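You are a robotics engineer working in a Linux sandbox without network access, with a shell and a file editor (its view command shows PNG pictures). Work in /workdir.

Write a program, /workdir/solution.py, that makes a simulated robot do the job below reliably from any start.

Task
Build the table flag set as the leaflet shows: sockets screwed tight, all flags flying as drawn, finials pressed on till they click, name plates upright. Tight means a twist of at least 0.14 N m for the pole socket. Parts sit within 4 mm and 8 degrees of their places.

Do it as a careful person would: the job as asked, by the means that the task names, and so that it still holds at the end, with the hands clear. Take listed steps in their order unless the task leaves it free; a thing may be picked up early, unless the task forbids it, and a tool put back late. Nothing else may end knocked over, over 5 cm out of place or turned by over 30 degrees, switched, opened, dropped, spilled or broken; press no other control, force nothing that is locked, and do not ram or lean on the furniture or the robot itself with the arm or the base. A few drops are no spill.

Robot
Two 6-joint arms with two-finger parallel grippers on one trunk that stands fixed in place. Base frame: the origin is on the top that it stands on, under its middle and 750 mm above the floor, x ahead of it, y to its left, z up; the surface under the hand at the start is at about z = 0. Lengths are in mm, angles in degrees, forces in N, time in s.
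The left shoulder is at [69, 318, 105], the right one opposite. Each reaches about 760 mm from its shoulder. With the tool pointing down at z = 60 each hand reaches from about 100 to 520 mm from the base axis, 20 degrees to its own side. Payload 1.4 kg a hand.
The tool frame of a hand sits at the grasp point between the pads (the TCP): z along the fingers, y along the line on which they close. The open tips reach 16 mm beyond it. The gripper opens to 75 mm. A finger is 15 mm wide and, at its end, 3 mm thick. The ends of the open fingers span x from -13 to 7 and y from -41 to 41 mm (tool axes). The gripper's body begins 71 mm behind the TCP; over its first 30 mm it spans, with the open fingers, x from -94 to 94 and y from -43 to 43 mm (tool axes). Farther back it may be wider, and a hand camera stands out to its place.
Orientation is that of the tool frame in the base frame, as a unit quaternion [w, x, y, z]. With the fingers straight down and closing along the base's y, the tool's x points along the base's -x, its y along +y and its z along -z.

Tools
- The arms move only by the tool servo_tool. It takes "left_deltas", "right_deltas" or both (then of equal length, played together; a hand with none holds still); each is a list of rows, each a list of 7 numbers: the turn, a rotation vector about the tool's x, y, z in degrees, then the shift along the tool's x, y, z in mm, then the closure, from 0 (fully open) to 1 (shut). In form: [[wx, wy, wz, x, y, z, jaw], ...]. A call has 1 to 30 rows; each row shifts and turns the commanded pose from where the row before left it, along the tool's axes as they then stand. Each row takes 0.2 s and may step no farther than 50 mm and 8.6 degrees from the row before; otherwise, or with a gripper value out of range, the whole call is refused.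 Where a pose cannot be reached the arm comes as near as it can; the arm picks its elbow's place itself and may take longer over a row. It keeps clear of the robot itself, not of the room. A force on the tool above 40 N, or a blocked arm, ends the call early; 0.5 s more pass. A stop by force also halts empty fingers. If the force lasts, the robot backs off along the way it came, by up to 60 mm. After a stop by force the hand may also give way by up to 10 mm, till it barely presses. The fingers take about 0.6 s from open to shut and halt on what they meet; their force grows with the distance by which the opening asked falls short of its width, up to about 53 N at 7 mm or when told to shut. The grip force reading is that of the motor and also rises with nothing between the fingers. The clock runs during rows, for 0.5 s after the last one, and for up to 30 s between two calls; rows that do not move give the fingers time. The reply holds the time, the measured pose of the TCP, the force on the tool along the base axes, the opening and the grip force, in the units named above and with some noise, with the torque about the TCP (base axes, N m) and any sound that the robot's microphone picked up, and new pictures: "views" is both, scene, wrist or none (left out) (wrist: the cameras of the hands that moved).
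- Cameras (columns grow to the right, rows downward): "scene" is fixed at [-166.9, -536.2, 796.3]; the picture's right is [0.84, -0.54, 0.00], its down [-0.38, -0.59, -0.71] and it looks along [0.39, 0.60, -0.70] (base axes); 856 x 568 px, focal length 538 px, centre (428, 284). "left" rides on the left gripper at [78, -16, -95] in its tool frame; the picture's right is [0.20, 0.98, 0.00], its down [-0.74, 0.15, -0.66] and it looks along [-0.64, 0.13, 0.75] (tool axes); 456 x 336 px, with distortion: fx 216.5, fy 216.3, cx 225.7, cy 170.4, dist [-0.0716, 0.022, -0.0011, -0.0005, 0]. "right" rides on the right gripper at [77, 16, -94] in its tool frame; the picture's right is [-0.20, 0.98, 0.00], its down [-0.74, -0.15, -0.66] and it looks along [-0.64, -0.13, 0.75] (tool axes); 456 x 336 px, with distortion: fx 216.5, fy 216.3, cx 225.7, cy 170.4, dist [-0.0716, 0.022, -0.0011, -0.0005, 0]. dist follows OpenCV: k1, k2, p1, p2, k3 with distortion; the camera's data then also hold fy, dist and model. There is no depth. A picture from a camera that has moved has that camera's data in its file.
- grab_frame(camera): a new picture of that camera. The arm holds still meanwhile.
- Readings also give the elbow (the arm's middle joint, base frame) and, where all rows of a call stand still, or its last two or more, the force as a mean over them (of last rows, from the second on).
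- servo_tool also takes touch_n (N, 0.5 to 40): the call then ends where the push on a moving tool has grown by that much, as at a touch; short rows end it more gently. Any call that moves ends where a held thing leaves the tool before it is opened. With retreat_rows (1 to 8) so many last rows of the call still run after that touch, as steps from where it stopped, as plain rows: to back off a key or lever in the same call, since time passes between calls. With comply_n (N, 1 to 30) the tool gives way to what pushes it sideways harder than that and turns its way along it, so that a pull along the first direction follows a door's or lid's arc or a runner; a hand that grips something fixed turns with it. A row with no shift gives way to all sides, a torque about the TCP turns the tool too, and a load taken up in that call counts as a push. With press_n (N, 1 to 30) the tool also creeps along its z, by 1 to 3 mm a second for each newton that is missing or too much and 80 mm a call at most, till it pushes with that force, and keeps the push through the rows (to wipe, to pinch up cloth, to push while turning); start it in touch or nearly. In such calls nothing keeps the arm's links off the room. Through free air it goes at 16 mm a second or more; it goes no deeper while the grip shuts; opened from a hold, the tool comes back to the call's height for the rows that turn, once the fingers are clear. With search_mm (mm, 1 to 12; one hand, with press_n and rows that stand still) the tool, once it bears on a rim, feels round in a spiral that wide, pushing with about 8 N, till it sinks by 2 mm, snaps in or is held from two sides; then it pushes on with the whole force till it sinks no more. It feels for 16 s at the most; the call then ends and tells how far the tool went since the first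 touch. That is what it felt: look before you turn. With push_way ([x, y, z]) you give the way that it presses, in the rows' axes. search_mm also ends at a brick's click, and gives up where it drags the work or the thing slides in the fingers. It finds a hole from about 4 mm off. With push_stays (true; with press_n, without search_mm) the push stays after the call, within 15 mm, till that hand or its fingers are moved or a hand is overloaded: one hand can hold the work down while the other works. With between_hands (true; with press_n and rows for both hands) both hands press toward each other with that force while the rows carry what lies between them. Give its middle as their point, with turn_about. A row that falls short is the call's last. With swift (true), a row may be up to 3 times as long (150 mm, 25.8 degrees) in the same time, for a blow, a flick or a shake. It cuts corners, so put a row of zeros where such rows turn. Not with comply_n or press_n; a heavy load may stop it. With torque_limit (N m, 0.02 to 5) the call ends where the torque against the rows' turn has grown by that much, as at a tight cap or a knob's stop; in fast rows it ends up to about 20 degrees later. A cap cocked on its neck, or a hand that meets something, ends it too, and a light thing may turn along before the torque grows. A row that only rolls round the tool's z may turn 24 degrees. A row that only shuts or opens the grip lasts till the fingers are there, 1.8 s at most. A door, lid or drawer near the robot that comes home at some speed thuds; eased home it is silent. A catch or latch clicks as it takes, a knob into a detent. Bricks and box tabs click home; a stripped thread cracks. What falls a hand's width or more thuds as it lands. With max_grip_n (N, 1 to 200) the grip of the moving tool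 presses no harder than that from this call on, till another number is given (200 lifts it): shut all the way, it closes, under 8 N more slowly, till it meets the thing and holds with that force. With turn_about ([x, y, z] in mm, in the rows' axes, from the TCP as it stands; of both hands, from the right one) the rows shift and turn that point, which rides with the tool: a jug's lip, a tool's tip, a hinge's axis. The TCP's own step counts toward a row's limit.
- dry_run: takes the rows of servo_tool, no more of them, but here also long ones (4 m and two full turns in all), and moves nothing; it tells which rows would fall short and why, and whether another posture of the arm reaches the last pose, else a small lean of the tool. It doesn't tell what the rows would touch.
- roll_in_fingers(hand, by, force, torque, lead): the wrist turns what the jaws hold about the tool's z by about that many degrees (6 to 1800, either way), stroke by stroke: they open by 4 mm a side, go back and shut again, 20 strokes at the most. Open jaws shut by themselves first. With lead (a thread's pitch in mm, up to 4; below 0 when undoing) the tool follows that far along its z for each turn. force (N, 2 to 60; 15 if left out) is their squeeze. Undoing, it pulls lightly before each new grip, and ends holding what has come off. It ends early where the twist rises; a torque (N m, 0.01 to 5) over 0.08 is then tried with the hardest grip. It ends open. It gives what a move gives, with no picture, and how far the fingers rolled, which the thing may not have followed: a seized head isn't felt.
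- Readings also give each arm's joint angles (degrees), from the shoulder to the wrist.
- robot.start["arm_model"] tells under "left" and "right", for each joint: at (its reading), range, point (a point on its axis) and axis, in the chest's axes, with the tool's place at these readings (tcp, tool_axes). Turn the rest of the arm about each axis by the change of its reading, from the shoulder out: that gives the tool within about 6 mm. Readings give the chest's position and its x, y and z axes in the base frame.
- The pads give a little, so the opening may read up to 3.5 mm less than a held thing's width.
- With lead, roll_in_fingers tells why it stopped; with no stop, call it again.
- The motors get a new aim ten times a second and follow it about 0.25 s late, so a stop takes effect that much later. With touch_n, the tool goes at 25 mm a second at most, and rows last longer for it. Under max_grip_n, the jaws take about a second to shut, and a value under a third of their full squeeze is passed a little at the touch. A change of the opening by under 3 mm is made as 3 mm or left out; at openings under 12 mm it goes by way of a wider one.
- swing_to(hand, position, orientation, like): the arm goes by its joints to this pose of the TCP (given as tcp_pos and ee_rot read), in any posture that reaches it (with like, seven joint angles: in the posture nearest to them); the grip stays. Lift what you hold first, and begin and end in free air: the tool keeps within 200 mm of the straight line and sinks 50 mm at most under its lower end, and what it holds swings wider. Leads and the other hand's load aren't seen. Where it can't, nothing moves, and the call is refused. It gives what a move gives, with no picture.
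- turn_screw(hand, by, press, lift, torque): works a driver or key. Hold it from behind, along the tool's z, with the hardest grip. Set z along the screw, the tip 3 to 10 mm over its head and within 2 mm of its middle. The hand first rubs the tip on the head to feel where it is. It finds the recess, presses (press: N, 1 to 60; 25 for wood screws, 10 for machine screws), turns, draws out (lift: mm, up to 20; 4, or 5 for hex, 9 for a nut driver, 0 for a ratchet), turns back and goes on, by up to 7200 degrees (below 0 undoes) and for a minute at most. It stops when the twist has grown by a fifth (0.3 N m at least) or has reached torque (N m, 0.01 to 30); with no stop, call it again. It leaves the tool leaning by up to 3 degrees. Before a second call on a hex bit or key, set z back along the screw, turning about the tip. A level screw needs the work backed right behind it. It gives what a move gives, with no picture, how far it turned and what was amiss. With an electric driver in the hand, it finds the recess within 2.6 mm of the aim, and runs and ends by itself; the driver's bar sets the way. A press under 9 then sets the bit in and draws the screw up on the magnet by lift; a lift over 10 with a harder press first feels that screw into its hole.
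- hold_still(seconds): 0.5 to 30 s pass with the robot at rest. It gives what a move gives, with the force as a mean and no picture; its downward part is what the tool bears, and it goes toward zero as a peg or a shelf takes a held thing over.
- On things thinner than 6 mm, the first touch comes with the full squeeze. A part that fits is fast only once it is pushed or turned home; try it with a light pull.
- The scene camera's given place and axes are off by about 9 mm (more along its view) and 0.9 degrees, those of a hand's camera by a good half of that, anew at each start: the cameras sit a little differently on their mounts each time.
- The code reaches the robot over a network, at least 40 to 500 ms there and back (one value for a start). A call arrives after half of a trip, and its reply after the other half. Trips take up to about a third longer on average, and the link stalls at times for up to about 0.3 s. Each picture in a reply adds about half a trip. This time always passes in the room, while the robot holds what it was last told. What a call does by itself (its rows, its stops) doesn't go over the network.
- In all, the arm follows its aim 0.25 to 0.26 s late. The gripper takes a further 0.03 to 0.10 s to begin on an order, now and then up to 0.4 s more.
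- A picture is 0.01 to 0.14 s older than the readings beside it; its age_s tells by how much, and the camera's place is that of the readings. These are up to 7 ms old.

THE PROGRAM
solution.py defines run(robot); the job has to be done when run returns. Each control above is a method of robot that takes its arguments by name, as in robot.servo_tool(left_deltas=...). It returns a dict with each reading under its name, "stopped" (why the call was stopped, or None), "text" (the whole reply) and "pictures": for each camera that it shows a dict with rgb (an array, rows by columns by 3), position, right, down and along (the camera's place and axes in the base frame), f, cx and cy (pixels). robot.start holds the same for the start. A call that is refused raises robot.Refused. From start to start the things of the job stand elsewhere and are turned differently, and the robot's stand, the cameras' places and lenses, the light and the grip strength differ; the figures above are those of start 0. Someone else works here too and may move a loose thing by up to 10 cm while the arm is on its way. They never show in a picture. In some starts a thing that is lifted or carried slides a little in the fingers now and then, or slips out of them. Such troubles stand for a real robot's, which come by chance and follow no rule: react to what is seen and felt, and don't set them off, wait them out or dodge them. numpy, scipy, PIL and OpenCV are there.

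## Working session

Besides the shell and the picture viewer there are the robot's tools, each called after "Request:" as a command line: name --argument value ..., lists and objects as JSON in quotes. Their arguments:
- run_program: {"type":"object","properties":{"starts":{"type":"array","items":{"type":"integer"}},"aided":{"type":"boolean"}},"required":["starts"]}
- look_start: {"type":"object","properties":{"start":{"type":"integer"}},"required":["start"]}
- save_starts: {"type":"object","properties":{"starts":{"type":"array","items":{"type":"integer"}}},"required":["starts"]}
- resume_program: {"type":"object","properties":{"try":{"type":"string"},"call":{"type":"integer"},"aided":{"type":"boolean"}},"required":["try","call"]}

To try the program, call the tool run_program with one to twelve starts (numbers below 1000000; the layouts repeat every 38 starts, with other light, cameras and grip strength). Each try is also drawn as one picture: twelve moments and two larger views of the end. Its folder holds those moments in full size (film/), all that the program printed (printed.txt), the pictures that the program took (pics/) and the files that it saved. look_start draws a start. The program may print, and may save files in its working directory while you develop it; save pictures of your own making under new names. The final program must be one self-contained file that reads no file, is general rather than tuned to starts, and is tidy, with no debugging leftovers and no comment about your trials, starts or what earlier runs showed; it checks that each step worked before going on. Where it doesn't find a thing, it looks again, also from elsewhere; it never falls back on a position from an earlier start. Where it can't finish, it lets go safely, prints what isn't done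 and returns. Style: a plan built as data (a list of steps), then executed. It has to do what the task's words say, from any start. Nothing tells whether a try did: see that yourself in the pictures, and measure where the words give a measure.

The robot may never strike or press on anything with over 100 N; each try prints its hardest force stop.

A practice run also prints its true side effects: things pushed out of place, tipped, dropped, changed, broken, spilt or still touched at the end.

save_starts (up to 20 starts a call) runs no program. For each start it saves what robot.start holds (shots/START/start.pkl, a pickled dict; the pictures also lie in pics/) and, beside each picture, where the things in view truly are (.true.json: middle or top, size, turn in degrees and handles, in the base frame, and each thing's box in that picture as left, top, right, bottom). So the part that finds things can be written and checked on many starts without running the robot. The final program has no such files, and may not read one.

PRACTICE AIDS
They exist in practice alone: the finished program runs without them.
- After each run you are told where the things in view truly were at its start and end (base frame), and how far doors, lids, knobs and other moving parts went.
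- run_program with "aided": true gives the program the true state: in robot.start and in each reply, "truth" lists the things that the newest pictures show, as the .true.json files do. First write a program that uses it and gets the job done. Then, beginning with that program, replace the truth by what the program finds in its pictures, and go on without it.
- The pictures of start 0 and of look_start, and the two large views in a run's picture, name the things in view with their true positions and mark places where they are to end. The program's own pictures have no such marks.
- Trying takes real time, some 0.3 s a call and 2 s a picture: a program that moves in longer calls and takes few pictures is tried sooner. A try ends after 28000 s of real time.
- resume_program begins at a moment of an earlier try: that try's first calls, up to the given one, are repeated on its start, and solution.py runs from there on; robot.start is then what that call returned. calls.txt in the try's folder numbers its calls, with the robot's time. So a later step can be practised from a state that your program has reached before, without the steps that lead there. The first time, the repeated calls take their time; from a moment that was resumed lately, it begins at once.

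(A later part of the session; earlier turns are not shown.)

```bash
cd /workdir; cat src/l_handling.py
```

```text
# ---------------------------------------------------------------- finding a part again

def look_round(cell, point, distance, count, views=(), **options):
    """The given views of a point and so many more, each from another side."""
    views = list(views)
    for _ in range(count):
        views.append(cell.look_at(point, distance, apart_from=views, **options))
    return views


def alike(one, other, kind):
    """Whether two poses of a kind of thing are about the same."""
    axis = [kind.middle, kind.middle + (0, 0, 15), kind.middle + (15 * (kind.size[X] > kind.size[Y] + 1), 0, 0)]
    return length(carry(one, axis) - carry(other, axis)).max() < 6


def carrier(cell, thing):
    """The board that a thing stands or lies on, if any."""
    feet = carry(thing.pose, thing.kind.corners)
    return next((board for board in cell.all(POLE_BOARD, FLAG_BOARD) if board is not thing and board.distance(feet).min() < 3), None)


def locate(cell, thing):
    """Finds a thing afresh from near, and gives the views. If it is not where it was, the hands look ever farther round."""
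    kind, others, board = thing.kind, cell.others(thing), carrier(cell, thing)
    for _ in range(3):
        spot, views, reach = thing.middle(), [], 10 + 0.4 * kind.size.max()
        for count in (2, 1, 1):
            views = look_round(cell, spot, 150 + 0.4 * kind.size.max(), count, views, skip=[thing])
            known = fit_thing(kind, thing.pose, views, others)
            found = [known] + search(kind, views, spot - reach, spot + reach, others)
            if not any(seen.support > 0.75 for seen in found):
                found += second_opinions(max(found, key=Thing.merit), views, others)
            best = max(found, key=lambda seen: seen.merit() + 0.06 * (seen is known))
            print(f"    {kind.name} scores {best.score:.2f} {best.support:.2f} (known {known.score:.2f} {known.support:.2f}), {length(best.middle() - spot):.1f} mm from where it was, lean {lean(best.pose):.0f}")
            if best.score < 0.2 or best.support > 0.7 and (len(views) > 2 or best.score > SURE and alike(best.pose, thing.pose, kind)):
                break
        if (best.score > 0.6 * SURE and kind.colours or best.support > 0.6) and length(best.middle() - spot) < 2 * reach:
            thing.pose, thing.score = best.pose, best.score
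            return views
        print(f"the {kind.name} is not where it was")
        if board and not kind.colours:
            find_again(cell, board)
            board = None
            continue
        cell.views = look_round(cell, spot, 290, 2)
        found = search(kind, cell.views + views, spot - 170, spot + 170, others)
        if not found or found[0].score < 0.6 * SURE:
            cell.things = others
            try:
                found = find_for_sure(cell, kind, 1, *TABLE)
            finally:
                cell.things = others + [thing]
        thing.pose, cell.views = found[0].pose, []
    raise Trouble(f"the {kind.name} doesn't show clearly")


def move_along(cell, stand, to):
    """Sets the base or a board to a new pose, with all that is on it."""
    change = twist(untwist(to @ inverse(stand.pose)))
    load = cell.mounted.values() if stand is cell.base else [thing for thing in cell.loose(*PARTS) if carrier(cell, thing) is stand]
    for thing in (stand, *load):
        thing.pose = change @ thing.pose


def find_again(cell, stand):
    """Looks for the base or a board that has been moved; a board is taken to have turned the least that its outline allows."""
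    known = stand.pose
    try:
        locate(cell, stand)
    finally:
        found, stand.pose = stand.pose, known
    half_turn = 180 * (stand is not cell.base and abs(wrap(heading(found) - heading(known))) > 90)
    move_along(cell, stand, found @ turn(Z, half_turn))


def sight_stand(cell, stand, views, point):
    """The base or a board as the views show it near a point."""
    def fitted(aside):
        return fit_thing(stand.kind, shift(*stand.pose[:2, 3]) @ turn(Z, heading(stand.pose)) @ shift(*aside), views, cell.others(stand),
                         (3, 3, 0.8, 0.15, 0.15, 0.6), (6, 4, 3, 2), carry(inverse(stand.pose), [point])[0])

    seen = fitted((0, 0))
    if seen.support < 0.75:
        other = max(map(fitted, ((-7, 0), (7, 0), (-15, 0), (15, 0), (0, -7), (0, 7))), key=lambda seen: np.nan_to_num(seen.support))
        seen = other if other.support > seen.support + 0.1 else seen
    print(f"    {stand.kind.name} seen {seen.score:.2f} {seen.support:.2f}", carry(seen.pose @ inverse(stand.pose), [point])[0] - point, offset(seen.pose, stand.pose)[3:])
    return seen


def confirm(cell, thing, view, views):
    """Checks in a new view that a thing is still where the older views showed it, and refines its pose."""
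    slack, others = (1.5, 1.5, 1.5, 3, 3, 3), cell.others(thing)
    seen = fit_thing(thing.kind, thing.pose, [view], others, slack, (4, 3, 2))
    before = thing.pose
    if seen.support < (0.3 if cell.troubles else 0.42) and seen.score < 0.8 * min(thing.score, SURE):
        raise Trouble(f"the {thing.kind.name} has moved ({seen.score:.2f} {seen.support:.2f})")
    thing.pose = fit_thing(thing.kind, thing.pose, [view, *views], others, slack, (3, 2, 2)).pose
    print(f"    confirmed {seen.score:.2f} {seen.support:.2f}", offset(thing.pose, before))


# ---------------------------------------------------------------- taking and setting down

def gripping(arm):
    return -(4.5 if arm.grips.width > 6 else 2.6) < arm.width - arm.grips.width < 2.5


def check_grip(arm):
    """Looks how the held thing sits between the pads, and gives the picture. Cloth is too thin to be felt, so it has to be seen."""
    view, thing = arm.look().moved(np.eye(4), 0.05), arm.held
    empty = arm.width < 1.5
    if empty and arm.grips.width > 3 or fit_grasp(arm, [view]) < 0.35 and empty:
        arm.held, thing.pose = None, shift(z=12 - thing.middle()[Z]) @ thing.pose
        raise Trouble(f"the {thing.kind.name} is not between the fingers")
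    return view


def likely_turns(kind, start, views, angles):
    """The two turns of a pose about its own z, well apart, that go best with the colours in the views."""
    poses = start @ turn(Z, angles)
    scores = agreement(kind, poses, views)
    return [poses[scores.argmax()], poses[np.where(np.abs(wrap(angles - angles[scores.argmax()])) > 14, scores, -9).argmax()]]


def fit_grasp(arm, views):
    """Sets the held thing to where the views show it, and tells how well they do."""
    kind, before, rolls = arm.held.kind, inverse(arm.grasp), arm.grips.rolls
    frame = turn(Y, -np.degrees(np.arctan2(before[X, Z], before[Z, Z])))  # y along the closing line, z along the part
    pivot = carry(arm.grasp, [(-2, 0, 7)])[0] * (not rolls, not rolls, 1)
    views = [view.moved(frame @ inverse(arm.tool), view.sway) for view in views]

    def fitted(start, prior, loose=1.0, aside=np.zeros(6)):
        slack = np.array((1.2 * loose, 0.4, 1.2 * loose, 1, 2.5 * loose, 5 if rolls else 1))
        start = nudge(start @ shift(*pivot), aside) @ shift(*-pivot)
        return fit_outline(kind.drawn, start, views, slack, reaches=(4, 3, 2, 2), prior=prior, pivot=pivot)

    starts = [frame @ before]
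    if rolls:
        starts += likely_turns(kind, starts[0], views, np.arange(-60, 61, 3))
    prior = frame @ inverse(arm.taken)
    fits = [fitted(start, prior @ turn(Z, rolls * heading(inverse(prior) @ start))) for start in starts]
    best = max(fits, key=lambda fit: fit.support * ramp(fit.count, 0, fits[0].count + 1) + 0.03 * (fit is fits[0]))
    start = best.pose
    if best.support < 0.75:
        slides = np.concatenate([np.column_stack(grid((-4, 0, 4), [0], (-8, -4, 0, 4, 8), [0], (-10, 0, 10), [0])),
                                 np.column_stack(grid((-3, 3), [0], (-3, 3), [0], range(30, 331, 25), [0]))])
        slid = max((fitted(start, None, 2, slide) for slide in slides), key=lambda fit: fit.support * min(fit.count / max(best.count, 1), 1))
        if slid.support > best.support + 0.12:
            print(f"the {kind.name} has slid in the fingers ({best.support:.2f})")
            best, arm.taken = slid, inverse(slid.pose) @ frame
    print(f"    in hand: width {arm.width:.1f} support {best.support:.2f} n {best.count}", offset(best.pose @ shift(*pivot), frame @ before @ shift(*pivot)), best.spread)
    arm.grasp = twist(untwist(inverse(best.pose) @ frame))
    arm.held.pose = arm.tool @ inverse(arm.grasp)
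    return best.support


def side_views(cell, arm, earlier):
    """Pictures of the held part's foot from the other hand, placed by where they show this hand.

    One is enough if the last of the earlier views looks at the foot from the side, too."""
    part, views = arm.held, []
    foot, hand = part.pose[:3, 3], gripper_pieces(arm.tool, arm.width)
    solids = [Solid(carry(T, solid.corners), solid.colour) for solid, T in hand + [(solid, part.pose) for solid in part.kind.drawn]]
    slanting = earlier[-1].shows([foot - 10 * UP]) > 0.5 and unit(earlier[-1].camera[:3, 3] - foot)[Z] < 0.8
    cell.busy = arm
    try:
        for _ in range(3):
            view = cell.look_at(foot, 165, skip=[part], square_to=(earlier + views)[-1], elevation=25)
            fit = fit_outline(solids, best_shift(solids, np.eye(4), [view], 10), [view], (3, 3, 3, 0.05, 0.05, 0.05), reaches=(4, 3, 2), pivot=foot)
            print(f"    side view {fit.support:.2f} n {fit.count}", fit.pose[:3, 3], "way", unit(view.camera[:3, 3] - foot))
            view = view.moved(inverse(fit.pose), 0.4)
            view.covers = view.covers + hand
            view.open = np.uint8(255) * view.open_area(2)
            views += [view] * (fit.support > 0.4)
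            if len(views) + slanting >= 2:
                break
    except Trouble as trouble:
        print(trouble)
    try:
        cell.park(cell.other(arm))
    finally:
        cell.busy = None
    return views


def close_on(arm, thing, grips, grasp):
    """Shuts the fingers on a thing that lies about as planned between them; the pads bring it into their middle."""
    arm.set_opening(0, max_grip_n=grips.force)
    arm.grips = grips
    if not gripping(arm):
        width = arm.width
        arm.set_opening(grips.opening)
        raise Trouble(f"the fingers missed the {thing.kind.name} and shut to {width:.0f} mm")
    arm.held, arm.grasp = thing, grasp @ twist(untwist(inverse(thing.pose @ grasp) @ arm.tool) * (1, 0, 1, 0, 1, 0))
    arm.taken = arm.grasp


def let_go(arm):
    arm.held = None
    arm.set_opening(arm.grips.opening)


def withdraw(arm, by=APPROACH):
    """Draws the hand back along its fingers, as far as its joints allow."""
    tools = arm.tool @ shift(z=np.linspace(0, -by, 9))
    arm.glide(tools[np.cumprod(arm.leeway(arm.solve(tools[1:])) > 0).sum()], 8)


def pick(cell, thing, move, views, rise):
    """Takes a thing and lifts it; if its board comes up with it, both are set back."""
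    arm, board = move.arm, carrier(cell, thing)
    thing.missed += (thing.pose @ move.grasp,)
    cell.go(arm, arm.solve(thing.pose @ move.grasp @ shift(z=-APPROACH)), move.grips.opening)
    view = arm.look()
    confirm(cell, thing, view, views)
    board_shows = board and sight_stand(cell, board, [view], thing.middle()).support > 0.6
    tool = thing.pose @ move.grasp
    arm.glide(tool @ shift(z=-19), 8)
    arm.line_up(tool @ shift(z=-10), tool[:3, Z], 1.1)
    arm.glide(tool @ shift(z=move.grips.press), 4)
    print("    pick miss", offset(arm.tool, tool))
    if length(offset(arm.tool, tool)[3:]) > 2.2:
        raise Trouble(f"the hand doesn't get square to the {thing.kind.name}")
    close_on(arm, thing, move.grips, move.grasp)
    taken = arm.tool
    arm.glide(shift(z=rise) @ taken, 8)
    view = check_grip(arm)
    if board_shows and sight_stand(cell, board, [view], taken[:3, 3]).support < 0.3:
        arm.glide(taken, 4)
        let_go(arm)
        cell.lost.add(board)
        raise Trouble(f"the {thing.kind.name} sticks in its {board.kind.name}")
    thing.missed = thing.missed[:-1]


def set_down(cell, move, rise):
    arm = move.arm
    cell.go(arm, arm.solve(shift(z=rise) @ move.goal @ arm.grasp))
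    check_grip(arm)
    tool = move.goal @ arm.grasp
    arm.glide(shift(z=14) @ tool, 8)
    arm.line_up(shift(z=5) @ tool, -UP, 1.5, 2)
    arm.glide(tool, 3)
    print("    set down miss", offset(arm.tool, tool))
    thing = arm.held
    let_go(arm)
    thing.pose = move.resting
    withdraw(arm)


# ---------------------------------------------------------------- getting a part into the right grip

@dataclass
class Errand:
    """A thing that is to get to a goal.

    move(arm, grips, grasps, costs) gives the cheapest Move there, or None. rests are the ways to leave the thing
    on the table between two grips, from the last to the first: its pose, and the leans at which it may be let go."""
    thing: Thing
    grips: tuple
    rise: float
    move: callable
    rests: tuple = ()


LIFT, LOW_LIFT = 35.0, 20.0


def holds(cell, errand, thing):
    """The ways in which the thing is held or could be taken, as (arm, grips, grasps, costs)."""
    arm = cell.holder(thing)
    if arm:
        return [(arm, arm.grips, arm.grasp[None], np.zeros(1))]
    rise = errand.rise if thing is errand.thing else LIFT
    options = [(arm, grips, *pick_options(cell, arm, thing, grips, rise, [errand.thing])) for arm in cell.arms for grips in errand.grips]
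    return [option for option in options if len(option[2])]


def free_spots(cell, thing):
    """Places on the bare table for a thing, far apart, those with most room and nearest to the base first."""
    room = np.min([other.distance(cell.bare + 5 * UP) for other in cell.others(thing)], 0) - thing.kind.size.max() / 2
    worth = np.minimum(room, 55) - 0.06 * length(cell.bare - cell.base.middle()) - 0.12 * np.abs(cell.bare[:, X] - 290)
    worth[room < 10] = -np.inf
    while np.isfinite(worth.max()):
        spot = cell.bare[worth.argmax()]
        worth[length(cell.bare - spot) < 70] = -np.inf
        yield spot


def resting_moves(cell, thing, options, rest, leans):
    """Moves that leave a thing on the table in a certain way, at one free spot after the other."""
    upright = lean(rest) < 10 and abs(thing.kind.size[X] - thing.kind.size[Y]) < 1
    for spot in itertools.islice(free_spots(cell, thing), 8):
        for yaws in np.split(np.arange(0, 360, 15), 1 if upright else 4):
            yaw, tilt = grid(yaws, leans)
            goals = shift(*spot) @ turn(Z, yaw) @ turn(Y, tilt) @ rest
            goals[:, 2, 3] += 0.5 - carry(goals, thing.kind.corners)[..., 2].min(1)
            move = cheapest(cheapest_move(cell, arm, thing, grips, grasps, costs, goals, (tilt / 12) ** 2, LIFT)
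                            for arm, grips, grasps, costs in options)
            if move:
                move.resting = shift(*spot) @ turn(Z, yaw[np.abs(goals - move.goal).sum((1, 2)).argmin()]) @ rest
                yield move


def next_move(cell, errand, thing, stops):
    """The first move of a cheap way to the goal with at most so many stops on the table, at the cost of the whole way."""
    options = holds(cell, errand, thing)
    found = [cheapest(errand.move(*option) for option in options)]
    for later, (rest, leans) in enumerate(errand.rests[:stops] if options else ()):
        if any(found):
            break
        for move in itertools.islice(resting_moves(cell, errand.thing, options, rest, leans), 8):
            onward = next_move(cell, errand, Thing(thing.kind, move.resting), later)
            if onward:
                move.cost += onward.cost + 3
                found.append(move)
            if len(found) > (3 if thing is errand.thing else 1):
                break
    return cheapest(found)


def easiest(cell, errands):
    """Of the errands for parts that are all alike, the one whose part is in hand, or else the one that costs least."""
    def cost(errand):
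        move = next_move(cell, errand, errand.thing, len(errand.rests))
        return (move.cost if move else 50) + 6 * errand.thing.tries

    errands = [errand for errand in errands if cell.holder(errand.thing)] or errands
    return min(errands, key=cost) if len(errands) > 1 else errands[0]


def fetch(cell, kind, errand_for, k):
    """Gets a part of a kind into a hand, if need be by way of the table, so that it can go to place k; gives that move."""
    for arm in cell.arms:
        if arm.held is not None and arm.held.kind is not kind:
            put_away(cell, arm)
    errand = easiest(cell, [errand_for(cell, thing, k) for thing in cell.loose(kind)])
    thing = errand.thing
    thing.tries += 1
    for _ in range(8):
        holder = cell.holder(thing)
        if not holder:
            views = locate(cell, thing)
            thing.pose = squared_up(thing.pose) if kind in (SOCKET, FINIAL, POLE) else thing.pose
        move = next_move(cell, errand, thing, len(errand.rests))
        if not move:
            raise Trouble(f"no way is found to move the {kind.name}")
        print(f"    move: {move.arm.name} cost {move.cost:.1f} w {move.grips.width} grasp at", move.grasp[:3, 3], f"tilt {180 - lean(move.grasp):.0f} goal", move.goal[:3, 3], f"lean {lean(move.goal):.0f}")
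        if not holder:
            pick(cell, thing, move, views, errand.rise)
        elif move.resting is None:
            return move
        else:
            set_down(cell, move, LIFT)
    raise Trouble(f"the {kind.name} can't be got into a fit grip")


def put_away(cell, arm):
    """Leaves what a hand holds on the table."""
    options = [(arm, arm.grips, arm.grasp[None], np.zeros(1))]
    for rest in arm.held.kind.rests[::-1]:
        for move in resting_moves(cell, arm.held, options, rest, (0, -11, 10, -22, 20)):
            return set_down(cell, move, LIFT)
    raise Trouble(f"there is no place to leave the {arm.held.kind.name}")
```

```bash
cd /workdir; cat src/j_moves.py
```

```text
# ---------------------------------------------------------------- choosing how to hold and move a part

APPROACH = 40.0  # the straight last stretch to a grip, along the fingers
NEEDED = 4.0  # the least room for the hand at its work; the fingertips may come nearer


class Grips:
    """The ways to hold a kind of part: the tool's poses in the part's frame, and what each costs.

    In the given frame, the pads meet the part at (x, 0, height), depth beyond the TCP, and the tool leans by tilt
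    from z toward a heading. The fingers are sent press farther, till they touch what the part lies on; a part that
    rolls may turn round its z as they shut."""

    def __init__(self, kind, width, opening, force, cost, xs, heights, headings, tilts, depths, frame=np.eye(4), press=0.0, rolls=False):
        self.kind, self.width, self.opening, self.force, self.press, self.rolls = kind, width, opening, force, press, rolls
        x, height, tilt, depth = grid(xs, heights, tilts, depths)
        self.tools, self.costs, free = np.zeros((0, 4, 4)), np.zeros(0), None
        for towards in headings:
            tools = frame @ shift(x, 0, height) @ turn(Z, towards) @ turn(Y, 180 - tilt) @ shift(0.3 * (TIP - depth), 0, -depth)
            if free is None or abs(kind.size[X] - kind.size[Y]) > 1:
                free = self.fitting(tools)
            self.tools = np.concatenate([self.tools, tools[free]])
            self.costs = np.concatenate([self.costs, (cost(x, height, tilt, depth) + np.zeros(len(x)))[free]])

    def fitting(self, tools):
        """At which of the tool poses nothing but the pads meets the part."""
        part, free = Thing(self.kind, np.eye(4)), np.ones(len(tools), bool)
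        for gap, back in ((self.width, 0), (self.opening, 0), (self.opening, 12), (self.opening, 30)):
            balls = moved_balls(tools[free] @ shift(z=-back), gripper_balls(1, gap))
            room = part.distance(balls[..., :3].reshape(-1, 3)).reshape(balls.shape[:2]) - balls[..., 3]
            free[free] = (room.min(1) > -0.45) & (room[:, 2 * len(FINGER_BALLS):].min(1) > 5)
        return free


def overhang(tilt, depth):
    """How far a fingertip reaches past the middle of a rod that crosses the pad at that tilt and depth."""
    return (TIP - depth) * np.abs(np.sin(np.radians(tilt))) + 5.7 * np.abs(np.cos(np.radians(tilt)))


@dataclass
class Move:
    cost: float
    arm: Arm
    grips: Grips
    grasp: np.ndarray
    goal: np.ndarray
    resting: np.ndarray = None  # how the thing will lie, if the goal is only a stop on the table


def work_hand(arm, opening):
    """The gripper's balls as it opens for a grip, shrunk toward the tips by what these may come nearer."""
    balls = arm.hand(opening, load=False)
    balls[:, 3] -= np.interp(balls[:, 2], (-30, 5), (0, NEEDED - 0.3))
    return balls


def reach_costs(arm, tools, rise):
    """What it costs to come near the joints' limits at these tool poses, on the way in and above them."""
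    postures = arm.solve(np.array([tools, tools @ shift(z=-APPROACH), shift(z=rise) @ tools]))
    leeway, elbow = arm.leeway(postures).min(0), np.nan_to_num(postures[..., 2]).min(0)
    return np.where((leeway > 2.5) & (elbow > 37), 2 * ramp(leeway, 16, 2) ** 2 + 5 * ramp(elbow, 70, 37) ** 2, np.inf)


def push_costs(arm, tools, force):
    """What it costs in the wrist's strain to push down with a force at these tool poses."""
    postures = np.nan_to_num(arm.solve(tools))
    strain = arm.push_offset(postures, force)
    return np.where(arm.leeway(postures + strain) > 0, (np.abs(strain).max(-1) / 20) ** 2, np.inf)


def room_costs(space, tools, rise):
    """What it costs to come near the things round about at these tool poses, on the way in and above them."""
    costs = np.zeros(len(tools))
    for T in (tools, tools @ shift(z=-APPROACH / 2), tools @ shift(z=-APPROACH), shift(z=rise / 2) @ tools, shift(z=rise) @ tools):
        alive = np.flatnonzero(np.isfinite(costs))
        if len(alive):
            room = space.clearance(np.nan_to_num(space.arm.solve(T[alive])))
            costs[alive] = np.maximum(costs[alive], np.where(room > 1.5, 3 * ramp(room, 16, NEEDED) ** 2 + 6 * ramp(room, NEEDED, 1.5), np.inf))
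    return costs


def above_table(tools, hand):
    return (tools[:, 2, :3] @ hand[:, :3].T + tools[:, 2, 3:] - hand[:, 3]).min(1) > NEEDED - 1


def cheap_first(items, costs, most):
    order = np.argsort(costs)[:min(most, np.isfinite(costs).sum())]
    return items[order], costs[order]


def pick_options(cell, arm, thing, grips, rise, skip=()):
    """The grips, cheapest first, by which an arm can take a thing and lift it by rise, with their costs."""
    sunk = -gap_to_things(moved_balls(thing.pose, np.pad(thing.kind.corners, ((0, 0), (0, 1)))), cell.all(POLE_BOARD, FLAG_BOARD, LEADS))
    tools, hand = shift(z=np.clip(sunk, 0, 3)) @ thing.pose @ grips.tools, work_hand(arm, grips.opening)
    alive = np.flatnonzero((np.abs(tools[:, 2, Y]) < 0.55) & (tools[:, 2, Z] < 0.2) & above_table(tools, hand))
    costs = grips.costs[alive] + reach_costs(arm, tools[alive], rise) + 8 * tools[alive, 2, Y] ** 2
    for tool in thing.missed:
        costs += 7 * np.exp(-length(tools[alive, :3, 3] - tool[:3, 3]) / 40 - length(tools[alive, :3, Z] - tool[:3, Z]) / 0.5)
    alive, costs = cheap_first(alive, costs, 900)
    alive, costs = cheap_first(alive, costs + room_costs(cell.space(arm, hand, [thing, *skip]), tools[alive], rise), 400)
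    return grips.tools[alive], costs


def cheapest_move(cell, arm, thing, grips, grasps, costs, goals, goal_costs, rise, skip=(), force=0):
    """The best pair of one of the grasps and one of the goals, where the thing comes down from rise above it."""
    if not len(grasps) or not len(goals):
        return None
    goal, grasp = grid(np.arange(len(goals)), np.arange(len(grasps)))
    totals = costs[grasp] + (goal_costs + np.zeros(len(goals)))[goal]
    order, space, best = np.argsort(totals, kind="stable"), cell.space(arm, work_hand(arm, grips.opening), [thing, *skip]), None
    for pairs in np.array_split(order, len(order) // 3000 + 1):
        if best is not None and totals[pairs[0]] > best.cost - 0.3:
            break
        pairs = pairs[above_table(goals[goal[pairs]] @ grasps[grasp[pairs]], space.hand)]
        tools = goals[goal[pairs]] @ grasps[grasp[pairs]]
        pairs, sums = cheap_first(pairs, totals[pairs] + reach_costs(arm, tools, rise) + (push_costs(arm, tools, force) if force else 0), 600)
        for first in range(0, len(pairs), 100):
            if best is not None and sums[first] > best.cost - 0.3:
                break
            batch = pairs[first:first + 100]
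            tools = goals[goal[batch]] @ grasps[grasp[batch]]
            full = sums[first:first + 100] + room_costs(space, tools, rise)
            if force:
                strained = arm.solve(tools) + arm.push_offset(arm.solve(tools), force)
                full[space.gaps(strained)[:, 1] < 0] = np.inf
            if full.min() < (np.inf if best is None else best.cost):
                best = Move(full.min(), arm, grips, grasps[grasp[batch[full.argmin()]]], goals[goal[batch[full.argmin()]]])
    return best


def cheapest(moves):
    return min((move for move in moves if move is not None), key=lambda move: move.cost, default=None)


def all_round(at, step=15):
    """A pose, turned to every heading about its own z."""
    return at @ turn(Z, np.arange(0, 360, step))


def squared_up(T):
    """The pose of a round part, turned about its own z till its y is level and its x points down."""
    return T @ turn(Z, np.degrees(np.arctan2(-T[2, Y], -T[2, X])))
```

```bash
cd /workdir; cat src/m_fitting.py src/o_poles.py src/p_flags.py
```

```text
# ---------------------------------------------------------------- bringing a part into its seat

HOVER = 3.0


def seat(cell, place, height):
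    return cell.base.pose @ shift(*place, height)


def sight_base(cell, views, point):
    """Sets the base, with all that is on it, to where the views show it near a point."""
    seen = sight_stand(cell, cell.base, views, point)
    if seen.support < 0.45:
        cell.lost.add(cell.base)
        raise Trouble("the base has moved")
    if seen.support > 0:
        move_along(cell, cell.base, seen.pose)


def by_base(cell, view, point):
    """The view, moved so that it shows the base where that is taken to be."""
    seen = sight_stand(cell, cell.base, [view], point)
    return view.moved(cell.base.pose @ inverse(seen.pose), 0.4) if seen.support > 0.45 else view


def check_seat(cell, kind, k, view=None):
    """Makes sure from two sides that a part is in its seat. One that is found elsewhere counts as loose again."""
    part = cell.mounted[kind, k]
    in_base = inverse(cell.base.pose) @ part.pose

    def misplaced(seen):
        rises = carry(seen, kind.corners)[:, Z] - carry(cell.base.pose @ in_base, kind.corners)[:, Z]
        print("    in seat?", kind.name, rises.max(), (inverse(cell.base.pose @ in_base) @ seen)[:3, 3])
        return np.abs(rises).max() > 4.5 or length((inverse(cell.base.pose @ in_base) @ seen)[:2, 3]) > 5

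    if view:
        sight_base(cell, [view], part.pose[:3, 3])
        views = [view, by_base(cell, cell.look_at(part.pose[:3, 3] + 35 * UP, 180, skip=[part], square_to=view, elevation=40), part.pose[:3, 3])]
        seen = fit_thing(kind, part.pose, views, cell.others(part), (1.5, 1.5, 2, 3, 3, 3), (5, 3, 2))
        print(f"    seat support {seen.support:.2f}")
        if seen.support > 0.65 and not misplaced(seen.pose):
            return
    views, found = locate(cell, part), part.pose
    if length(found[:3, 3] - (cell.base.pose @ in_base)[:3, 3]) < 30:
        sight_base(cell, views, found[:3, 3])
    part.pose = found if misplaced(found) else cell.base.pose @ in_base
    if misplaced(found):
        del cell.mounted[kind, k]
        raise Trouble(f"the {kind.name} is not in its seat")


def sight_top(top, views, part):
    """Sets the top of a pole to where the views show it under a held part; tells whether they fix its place."""
    start = best_shift(top.kind.drawn, top.pose, [view.without([part]) for view in views], 12)
    fit = fit_outline(top.kind.drawn, start, views, (2, 2, 2, 1, 1, 0.1), part.pieces(), (3, 2, 2))
    print(f"    top seen {fit.support:.2f} n {fit.count}", fit.pose[:3, 3] - top.pose[:3, 3], fit.spread[:3], "from foot", fit.pose[:3, 3] - part.pose[:3, 3])
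    if fit.support > 0.5:
        top.pose, top.support = pose(top.pose[:3, :3], fit.pose[:3, 3]), fit.support
    return fit.support > 0.5 and fit.spread[:2].max() < 0.7


def likeliest_spot(misses, capture, sight_line):
    """Where a hole most likely is, from its supposed place, after the part has met its rim at these spots.

    The flatter the camera's line of sight, the less it tells about the distance."""
    steps = np.arange(-8, 8.1, 0.25)
    spots, along = np.dstack(np.meshgrid(steps, steps)), unit(sight_line[:2])
    stretch = np.clip(1.3 * length(sight_line[:2]) / abs(sight_line[Z]), 1, 2.5)
    belief = (1 + (length(spots - (spots @ along)[..., None] * along * (1 - 1 / stretch)) / 2) ** 2) ** -2.5
    for miss in misses:
        belief *= 1 - 0.92 * np.exp(-length((spots - miss) / capture) ** 4)
    return spots.reshape(-1, 2)[cv2.GaussianBlur(belief, (0, 0), sigmaX=2 * capture[0], sigmaY=2 * capture[1]).argmax()]


def insert(cell, move, target, rim, capture, probe, watched=False):
    """Feels the held part into a hole or onto a pin of the target, whose rim lies that high above the move's goal.

    capture is how far off the part may be along the target's x and y, and probe how far below the rim it is sent.
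    Where it is to be watched, where its own camera looks too flatly, or after misses, the other hand looks on from the side."""
    arm, part = move.arm, move.arm.held
    at_rim = inverse(target.pose) @ move.goal @ shift(z=rim)

    def tool(height):
        return target.pose @ shift(*aside, height) @ at_rim @ arm.grasp

    def place():
        return (inverse(target.pose) @ part.pose)[:3, 3] - at_rim[:3, 3]

    def line_up(height, tries):
        return arm.line_up(tool(height), -UP, 0.45 * min(capture), tries, inverse(arm.grasp)[:3, 3])

    def take_sight(helped):
        """Looks where the target lies under the part, and gives the line of sight."""
        views = [check_grip(arm)]
        sight_line = (inverse(target.pose) @ views[0].camera)[:3, 3] - at_rim[:3, 3]
        for _ in range(2):
            views += side_views(cell, arm, views) if helped or unit(sight_line)[Z] < 0.5 else []
            if len(views) > 1:
                fit_grasp(arm, views)
                arm.taken = arm.grasp
            if target is cell.base:
                sight_base(cell, views, (target.pose @ at_rim)[:3, 3])
            if target is cell.base or sight_top(target, views, part):
                break
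        if target is not cell.base and not target.support > 0.5:
            cell.lost.add(min(cell.all(POLE), key=lambda pole: pole.distance(target.pose[None, :3, 3])))
            raise Trouble("the top of the pole is not to be seen")
        return UP if len(views) > 1 else sight_line

    def peck():
        """Lowers the part, shaking it a little if it stands on the rim, and tells whether it went in."""
        above = place()
        arm.glide(shift(z=-above[Z] - probe) @ arm.tool, 3)
        first = place()
        if place()[Z] > -0.55 * probe:
            arm.servo(arm.aim + SHAKE)
        if -0.15 * probe > place()[Z] > -0.55 * probe:
            push(arm, 4)
        print("    peck", aside, "above", above, "reached", first, place(), arm.force)
        misses.append(above[:2])
        return place()[Z] < -0.55 * probe and length(place()[:2] / np.add(capture, 6)) < 1

    aside = np.zeros(2)
    cell.go(arm, arm.postures(tool(HOVER + 14)))
    if target is cell.base:
        sight_base(cell, [check_grip(arm)], (target.pose @ at_rim)[:3, 3])
    for series in range(4):
        aside, misses = np.zeros(2), []
        arm.renew_aim(120)
        line_up(HOVER + 4 * (target is not cell.base), 1)
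        sight_line = take_sight(watched or series > 0)
        for _ in range(2 + series if target is cell.base else 1 + series // 2):
            aside = likeliest_spot(misses, np.array(capture), sight_line)
            if line_up(HOVER, 4) > 3:
                arm.stale = np.inf
            elif peck():
                return
            arm.glide(shift(z=HOVER + 9 - place()[Z]) @ arm.tool, 5)
            if arm.stale == np.inf:
                break
    raise Trouble(f"the {part.kind.name} doesn't find its seat")


def push(arm, force, at=None, **options):
    """Bears straight down with a force, where the tool is or at another pose, shaking the joints so that all of it comes through."""
    posture = arm.joints if at is None else arm.postures(at)
    aim = (arm.read if at is None else arm.build.read_joints(posture, 0)) + arm.push_offset(posture, force)
    aims = np.concatenate([np.linspace(arm.aim, aim, int(np.abs(aim - arm.aim).max() / 2) + 4)[1:], aim + 0.6 * SHAKE])
    if force and arm.first_short(aims) is not None:
        arm.shunned.append(posture)
        raise Trouble(f"the {arm.name} arm can't bear down in that posture")
    arm.servo(aims, **options)


def lower(arm, rest, drop, **options):
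    """Slides the held part straight down to the height of a pose, or so near it that it may drop the rest."""
    top, height = arm.tool, rest[2, 3]
    for _ in range(8):
        left = arm.held.pose[2, 3] - height
        goal = shift(z=arm.tool[2, 3] - top[2, 3] - min(left + 2, 22)) @ top
        arm.glide(goal, 4, **options)
        if arm.tool[2, 3] - goal[2, 3] > 5:
            arm.servo(arm.aim + SHAKE)
        print("    lower", arm.held.pose[2, 3] - height, offset(arm.tool, top), arm.force, arm.reply[arm.name + "_grasp_force"], arm.width)
        if left < 20 or arm.tool[2, 3] - goal[2, 3] > 8:
            break
    if arm.held.pose[2, 3] - height > drop:
        raise Trouble(f"the {arm.held.kind.name} sticks on its way down")


# ---------------------------------------------------------------- poles

POLE_GRIPS = Grips(POLE, 7.7, 24, 30, lambda x, height, tilt, depth: ((height - 60) / 45) ** 2 + ((abs(tilt) - 55) / 40) ** 2 + ((depth - 5) / 7) ** 2 + (tilt > 0),
                   [0], (48, 56, 64, 100, 120, 140), ROUND, np.arange(-130, 131, 10), (2, 6, 10))
POLE_SEATED = 36.0
COLLAR_TOP, POLE_TOP = POLE_SEATED + 83, POLE_SEATED + 158


def pole_errand(cell, pole, k):
    def move(arm, grips, grasps, costs):
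        return cheapest_move(cell, arm, pole, grips, grasps, costs, all_round(seat(cell, STUDS[k], POLE_SEATED)), 0, 40)

    return Errand(pole, (POLE_GRIPS,), 40, move)


def place_pole(cell, k):
    if (POLE, k) in cell.mounted:
        return check_seat(cell, POLE, k)
    move = fetch(cell, POLE, pole_errand, k)
    arm, pole = move.arm, move.arm.held
    insert(cell, move, cell.base, SOCKET_SEATED + 38 - POLE_SEATED, (1.3, 1.3), 10)
    lower(arm, seat(cell, STUDS[k], POLE_SEATED), 14)
    let_go(arm)
    pole.pose, cell.mounted[POLE, k] = seat(cell, STUDS[k], POLE_SEATED), pole
    withdraw(arm)
    check_seat(cell, POLE, k, arm.look())


# ---------------------------------------------------------------- flags

def both_ways(angles):
    return np.outer((1, -1), angles).ravel()


SLEEVE_GRIPS = Grips(FLAGS[0], 14.6, 28, 20, lambda x, height, tilt, depth: ((height - 30) / 20) ** 2 + ((abs(tilt) - 65) / 50) ** 2 + ((depth - 6) / 7) ** 2,
                     [0], (22, 36, 48), ROUND, both_ways(range(30, 151, 10)), (4, 9), rolls=True)
PINCH_GRIPS = Grips(FLAGS[0], 14.6, 22, 20, lambda x, height, tilt, depth: 8 / np.maximum(overhang(tilt, depth), 0.1) + ((height - 30) / 20) ** 2 + ((abs(tilt) - 90) / 16) ** 2,
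                    [0], (18, 30, 42), both_ways([*range(52, 73, 4), *range(108, 129, 4)]), both_ways(range(70, 111, 10)), np.arange(11.5, 16, 0.7), press=2.5, rolls=True)
CLOTH_GRIPS = Grips(FLAGS[0], 1.2, 18, 20, lambda x, height, tilt, depth: 1 + ((x - 30) / 35) ** 2 + ((abs(tilt) - 55) / 60) ** 2,
                    (25, 50, 78), (14, 30, 46), (0, 180), np.arange(-170, 171, 10), (8,))
FLAG_END_GRIPS = Grips(FLAGS[0], 60, 72, 15, lambda x, height, tilt, depth: 2 + ((depth - 8) / 7) ** 2,
                       [0], [0], (0, 180), np.arange(-180, 180, 7.5), (6, 9.5, 12), shift(z=30) @ turn(X, 90))
FLAG_RESTS = tuple((lying, (0, -10, 10)) for lying in FLAGS[0].rests[1:])
CLOTH_TOP = COLLAR_TOP + 58


def free_swing(cell, flag, k):
    """The angles from the base's x, to either side, at which a flag can hang on its pole and still be swung home."""
    angles = np.arange(0, 360, 10)
    balls = moved_balls(seat(cell, STUDS[k], COLLAR_TOP) @ turn(Z, angles), flag.kind.balls)
    free = gap_to_things(balls, cell.others(flag, cell.mounted[POLE, k])) > 2
    return np.r_[0, angles[1:][np.cumprod(free[1:]) > 0], -angles[1:][np.cumprod(free[:0:-1]) > 0]]


def flag_errand(cell, flag, k):
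    yaws = np.unique(wrap(free_swing(cell, flag, k)))
    goals = seat(cell, STUDS[k], COLLAR_TOP) @ turn(Z, yaws)

    def move(arm, grips, grasps, costs):
        return None if grips is FLAG_END_GRIPS else cheapest_move(
            cell, arm, flag, grips, grasps, costs, goals, (yaws != 0) + np.abs(yaws) / 70, POLE_TOP - COLLAR_TOP + 17)

    return Errand(flag, (SLEEVE_GRIPS, PINCH_GRIPS, CLOTH_GRIPS, FLAG_END_GRIPS), 40, move, FLAG_RESTS)


def covered(cell, flag):
    """Whether another loose flag lies on this one."""
    others = [other for other in cell.loose(*FLAGS) if other is not flag]
    rising = moved_balls(shift(z=np.array([10, 20, 30])) @ flag.pose, flag.kind.balls)
    return not cell.holder(flag) and gap_to_things(rising, others).min() < -0.5


def hang_flag(cell, k):
    flag = cell.all(FLAGS[k])[0]
    if covered(cell, flag) and not cell.troubles:
        raise Trouble(f"the {flag.kind.name} lies under another")
    move = fetch(cell, FLAGS[k], flag_errand, k)
    arm = move.arm
    print("    flag yaw", heading(inverse(cell.base.pose) @ move.goal), arm.grips.width, arm.grips.opening)
    insert(cell, move, Thing(BARE_TOP, seat(cell, STUDS[k], POLE_TOP)), POLE_TOP - COLLAR_TOP, (1.3, 1.3), 10, watched=True)
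    lower(arm, seat(cell, STUDS[k], COLLAR_TOP), 20, max_grip_n=4)
    let_go(arm)
    flag.pose, cell.mounted[flag.kind, k] = seat(cell, STUDS[k], COLLAR_TOP) @ turn(Z, heading(inverse(cell.base.pose) @ flag.pose)), flag
    withdraw(arm)


def sight_flag(cell, k):
    """Finds how a flag hangs on its pole, and gives its angle from the base's x."""
    flag, pole = cell.mounted[FLAGS[k], k], cell.mounted[POLE, k]
    hung = seat(cell, STUDS[k], COLLAR_TOP) @ turn(Z, heading(inverse(cell.base.pose) @ flag.pose))
    views, others = [], cell.others(flag, pole)
    for count in (2, 1, 1):
        views = look_round(cell, carry(hung, [(35, 0, 40)])[0], 190, count, views, skip=[flag, pole], elevation=50)
        best = max((fit_thing(flag.kind, start, views, others, (1.5, 1.5, 1, 1.2, 1.2, 8), pivot=(0, 0, 0))
                    for start in [hung] + likely_turns(flag.kind, hung, views, np.arange(0, 360, 4))), key=lambda seen: seen.score + seen.support)
        print(f"    flag seen {best.score:.2f} {best.support:.2f}", untwist(inverse(seat(cell, STUDS[k], COLLAR_TOP)) @ best.pose))
        if best.support > 0.6:
            break
    if not best.support > 0.4:
        check_seat(cell, flag.kind, k)
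        raise Trouble(f"the {flag.kind.name} is not to be seen on its pole")
    flag.pose = best.pose
    return heading(inverse(cell.base.pose) @ flag.pose)


def pushing_poses(axis, postures, radius, angles, way):
    """For each posture of the shut fingers, the tool's poses as their tips touch a cloth that hangs at these angles round an axis."""
    tips = moved_balls(postures, gripper_balls(1, 0)[:2 * len(FINGER_BALLS)])
    sunk = -13 - (tips[..., 2] - tips[..., 3]).min(-1)
    tips[..., 2] += sunk[:, None]
    dipped = np.sqrt(np.maximum(tips[..., 3] ** 2 - np.maximum(tips[..., 2], 0) ** 2, 0))
    cloths = axis @ turn(Z, angles)
    ahead = way * cloths[:, :3, Y]
    reach = np.where(dipped[..., None] > 0, tips[..., :3] @ ahead.T + dipped[..., None], -np.inf).max(1) + 0.6
    middle = np.average(tips[..., :3], 1, np.broadcast_to(dipped[..., None], tips[..., :3].shape)) @ cloths[:, :3, X].T
    places = cloths[:, :3, 3] + (radius - middle)[..., None] * cloths[:, :3, X] - reach[..., None] * ahead + sunk[:, None, None] * UP
    return pose(postures[:, None, :3, :3], places)


def best_push(cell, k, start, end):
    """An arm and a path of its tool that push the cloth from one angle round to another, or else half of the way."""
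    flag, axis, way = cell.mounted[FLAGS[k], k], seat(cell, STUDS[k], CLOTH_TOP), np.sign(end - start)
    axis[:2, 3] = flag.at(0, 0, 52)[:2] if abs(start) < 30 else cell.mounted[POLE, k].at(0, 0, 135)[:2]
    towards, tilt, roll = grid(np.arange(0, 360, 20), (10, 20, 30, 42, 55), np.arange(0, 360, 30))
    postures, choices = turn(Z, towards) @ turn(Y, 180 - tilt) @ turn(Z, roll), []
    for share, radius, arm in itertools.product((1, 0.5), (72, 55, 38), cell.arms):
        if choices and share < 1:
            break
        ends = start - 12 * way, start + share * (end - start)
        tools = pushing_poses(axis, postures, radius, np.linspace(*ends, int(abs(ends[1] - ends[0]) / 25) + 2), way)
        costs = tilt / 25 + (72 - radius) / 12 + reach_costs(arm, tools.reshape(-1, 4, 4), 25).reshape(tools.shape[:2]).max(1)
        hopeful, costs = cheap_first(np.arange(len(tools)), costs, 40)
        space = cell.space(arm, arm.hand(0), [flag])
        space.things.append(obstacle("sleeve", flag.kind.solids[:1], flag.pose))
        costs += room_costs(space, tools[hopeful].reshape(-1, 4, 4), 25).reshape(len(hopeful), tools.shape[1]).max(1)
        if np.isfinite(costs).any():
            angles = ends[0] + (ends[1] - ends[0]) * np.r_[0, eased(int(abs(ends[1] - ends[0]) / 3) + 3)]
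            choices.append((costs.min(), arm, pushing_poses(axis, postures[hopeful[[costs.argmin()]]], radius, angles, way)[0]))
    if not choices:
        raise Trouble(f"no finger gets to the {flag.kind.name}")
    return min(choices, key=lambda choice: choice[0])[1:]


def fly_flag(cell, k, within=2.5):
    """Swings a flag round its pole with a fingertip till it flies along the base, and tells how many pushes that took."""
    flag, end = cell.mounted[FLAGS[k], k], None
    for count in range(8):
        angle, cell.zones = sight_flag(cell, k), []
        if abs(angle) < max(within, 0.7 * count):
            return count
        end = 0 if end is None or abs(angle) > 8 else np.clip(end - 0.8 * angle, -5, 5)
        swing = free_swing(cell, flag, k)
        if not swing.min() - 20 < angle < swing.max() + 20:
            angle -= np.sign(angle) * 360
        arm, tools = best_push(cell, k, angle, end)
        print("    push", arm.name, angle, 180 - lean(tools[0]), len(tools))
        cell.go(arm, arm.postures(shift(z=25) @ tools[0]), 0)
        arm.glide(tools[0], 6)
        arm.follow(arm.postures(tools[1:]))
        print("    pushed", offset(arm.tool, tools[-1]))
        arm.glide(shift(*(6 * unit(tools[-2, :3, 3] - tools[-1, :3, 3]) + 2 * UP)) @ arm.tool, 4)
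        arm.glide(shift(z=24) @ arm.tool, 8)
        withdraw(arm, 22)
        flag.pose = seat(cell, STUDS[k], COLLAR_TOP)
        cell.zones = [obstacle("swing of the cloth", [lathe([(0, 93), (60, 93)])], flag.pose)]
    raise Trouble(f"the {flag.kind.name} doesn't stay along the base")


def fit_flag(cell, k):
    if (FLAGS[k], k) not in cell.mounted:
        hang_flag(cell, k)
    fly_flag(cell, k)


def check_flags(cell):
    """Looks at every flag again, and sets right those that have been brushed aside."""
    for _ in range(3):
        if not sum(fly_flag(cell, k, 3.6) for k in (2, 1, 0)):
            return
    raise Trouble("the flags don't all stay along the base")
```

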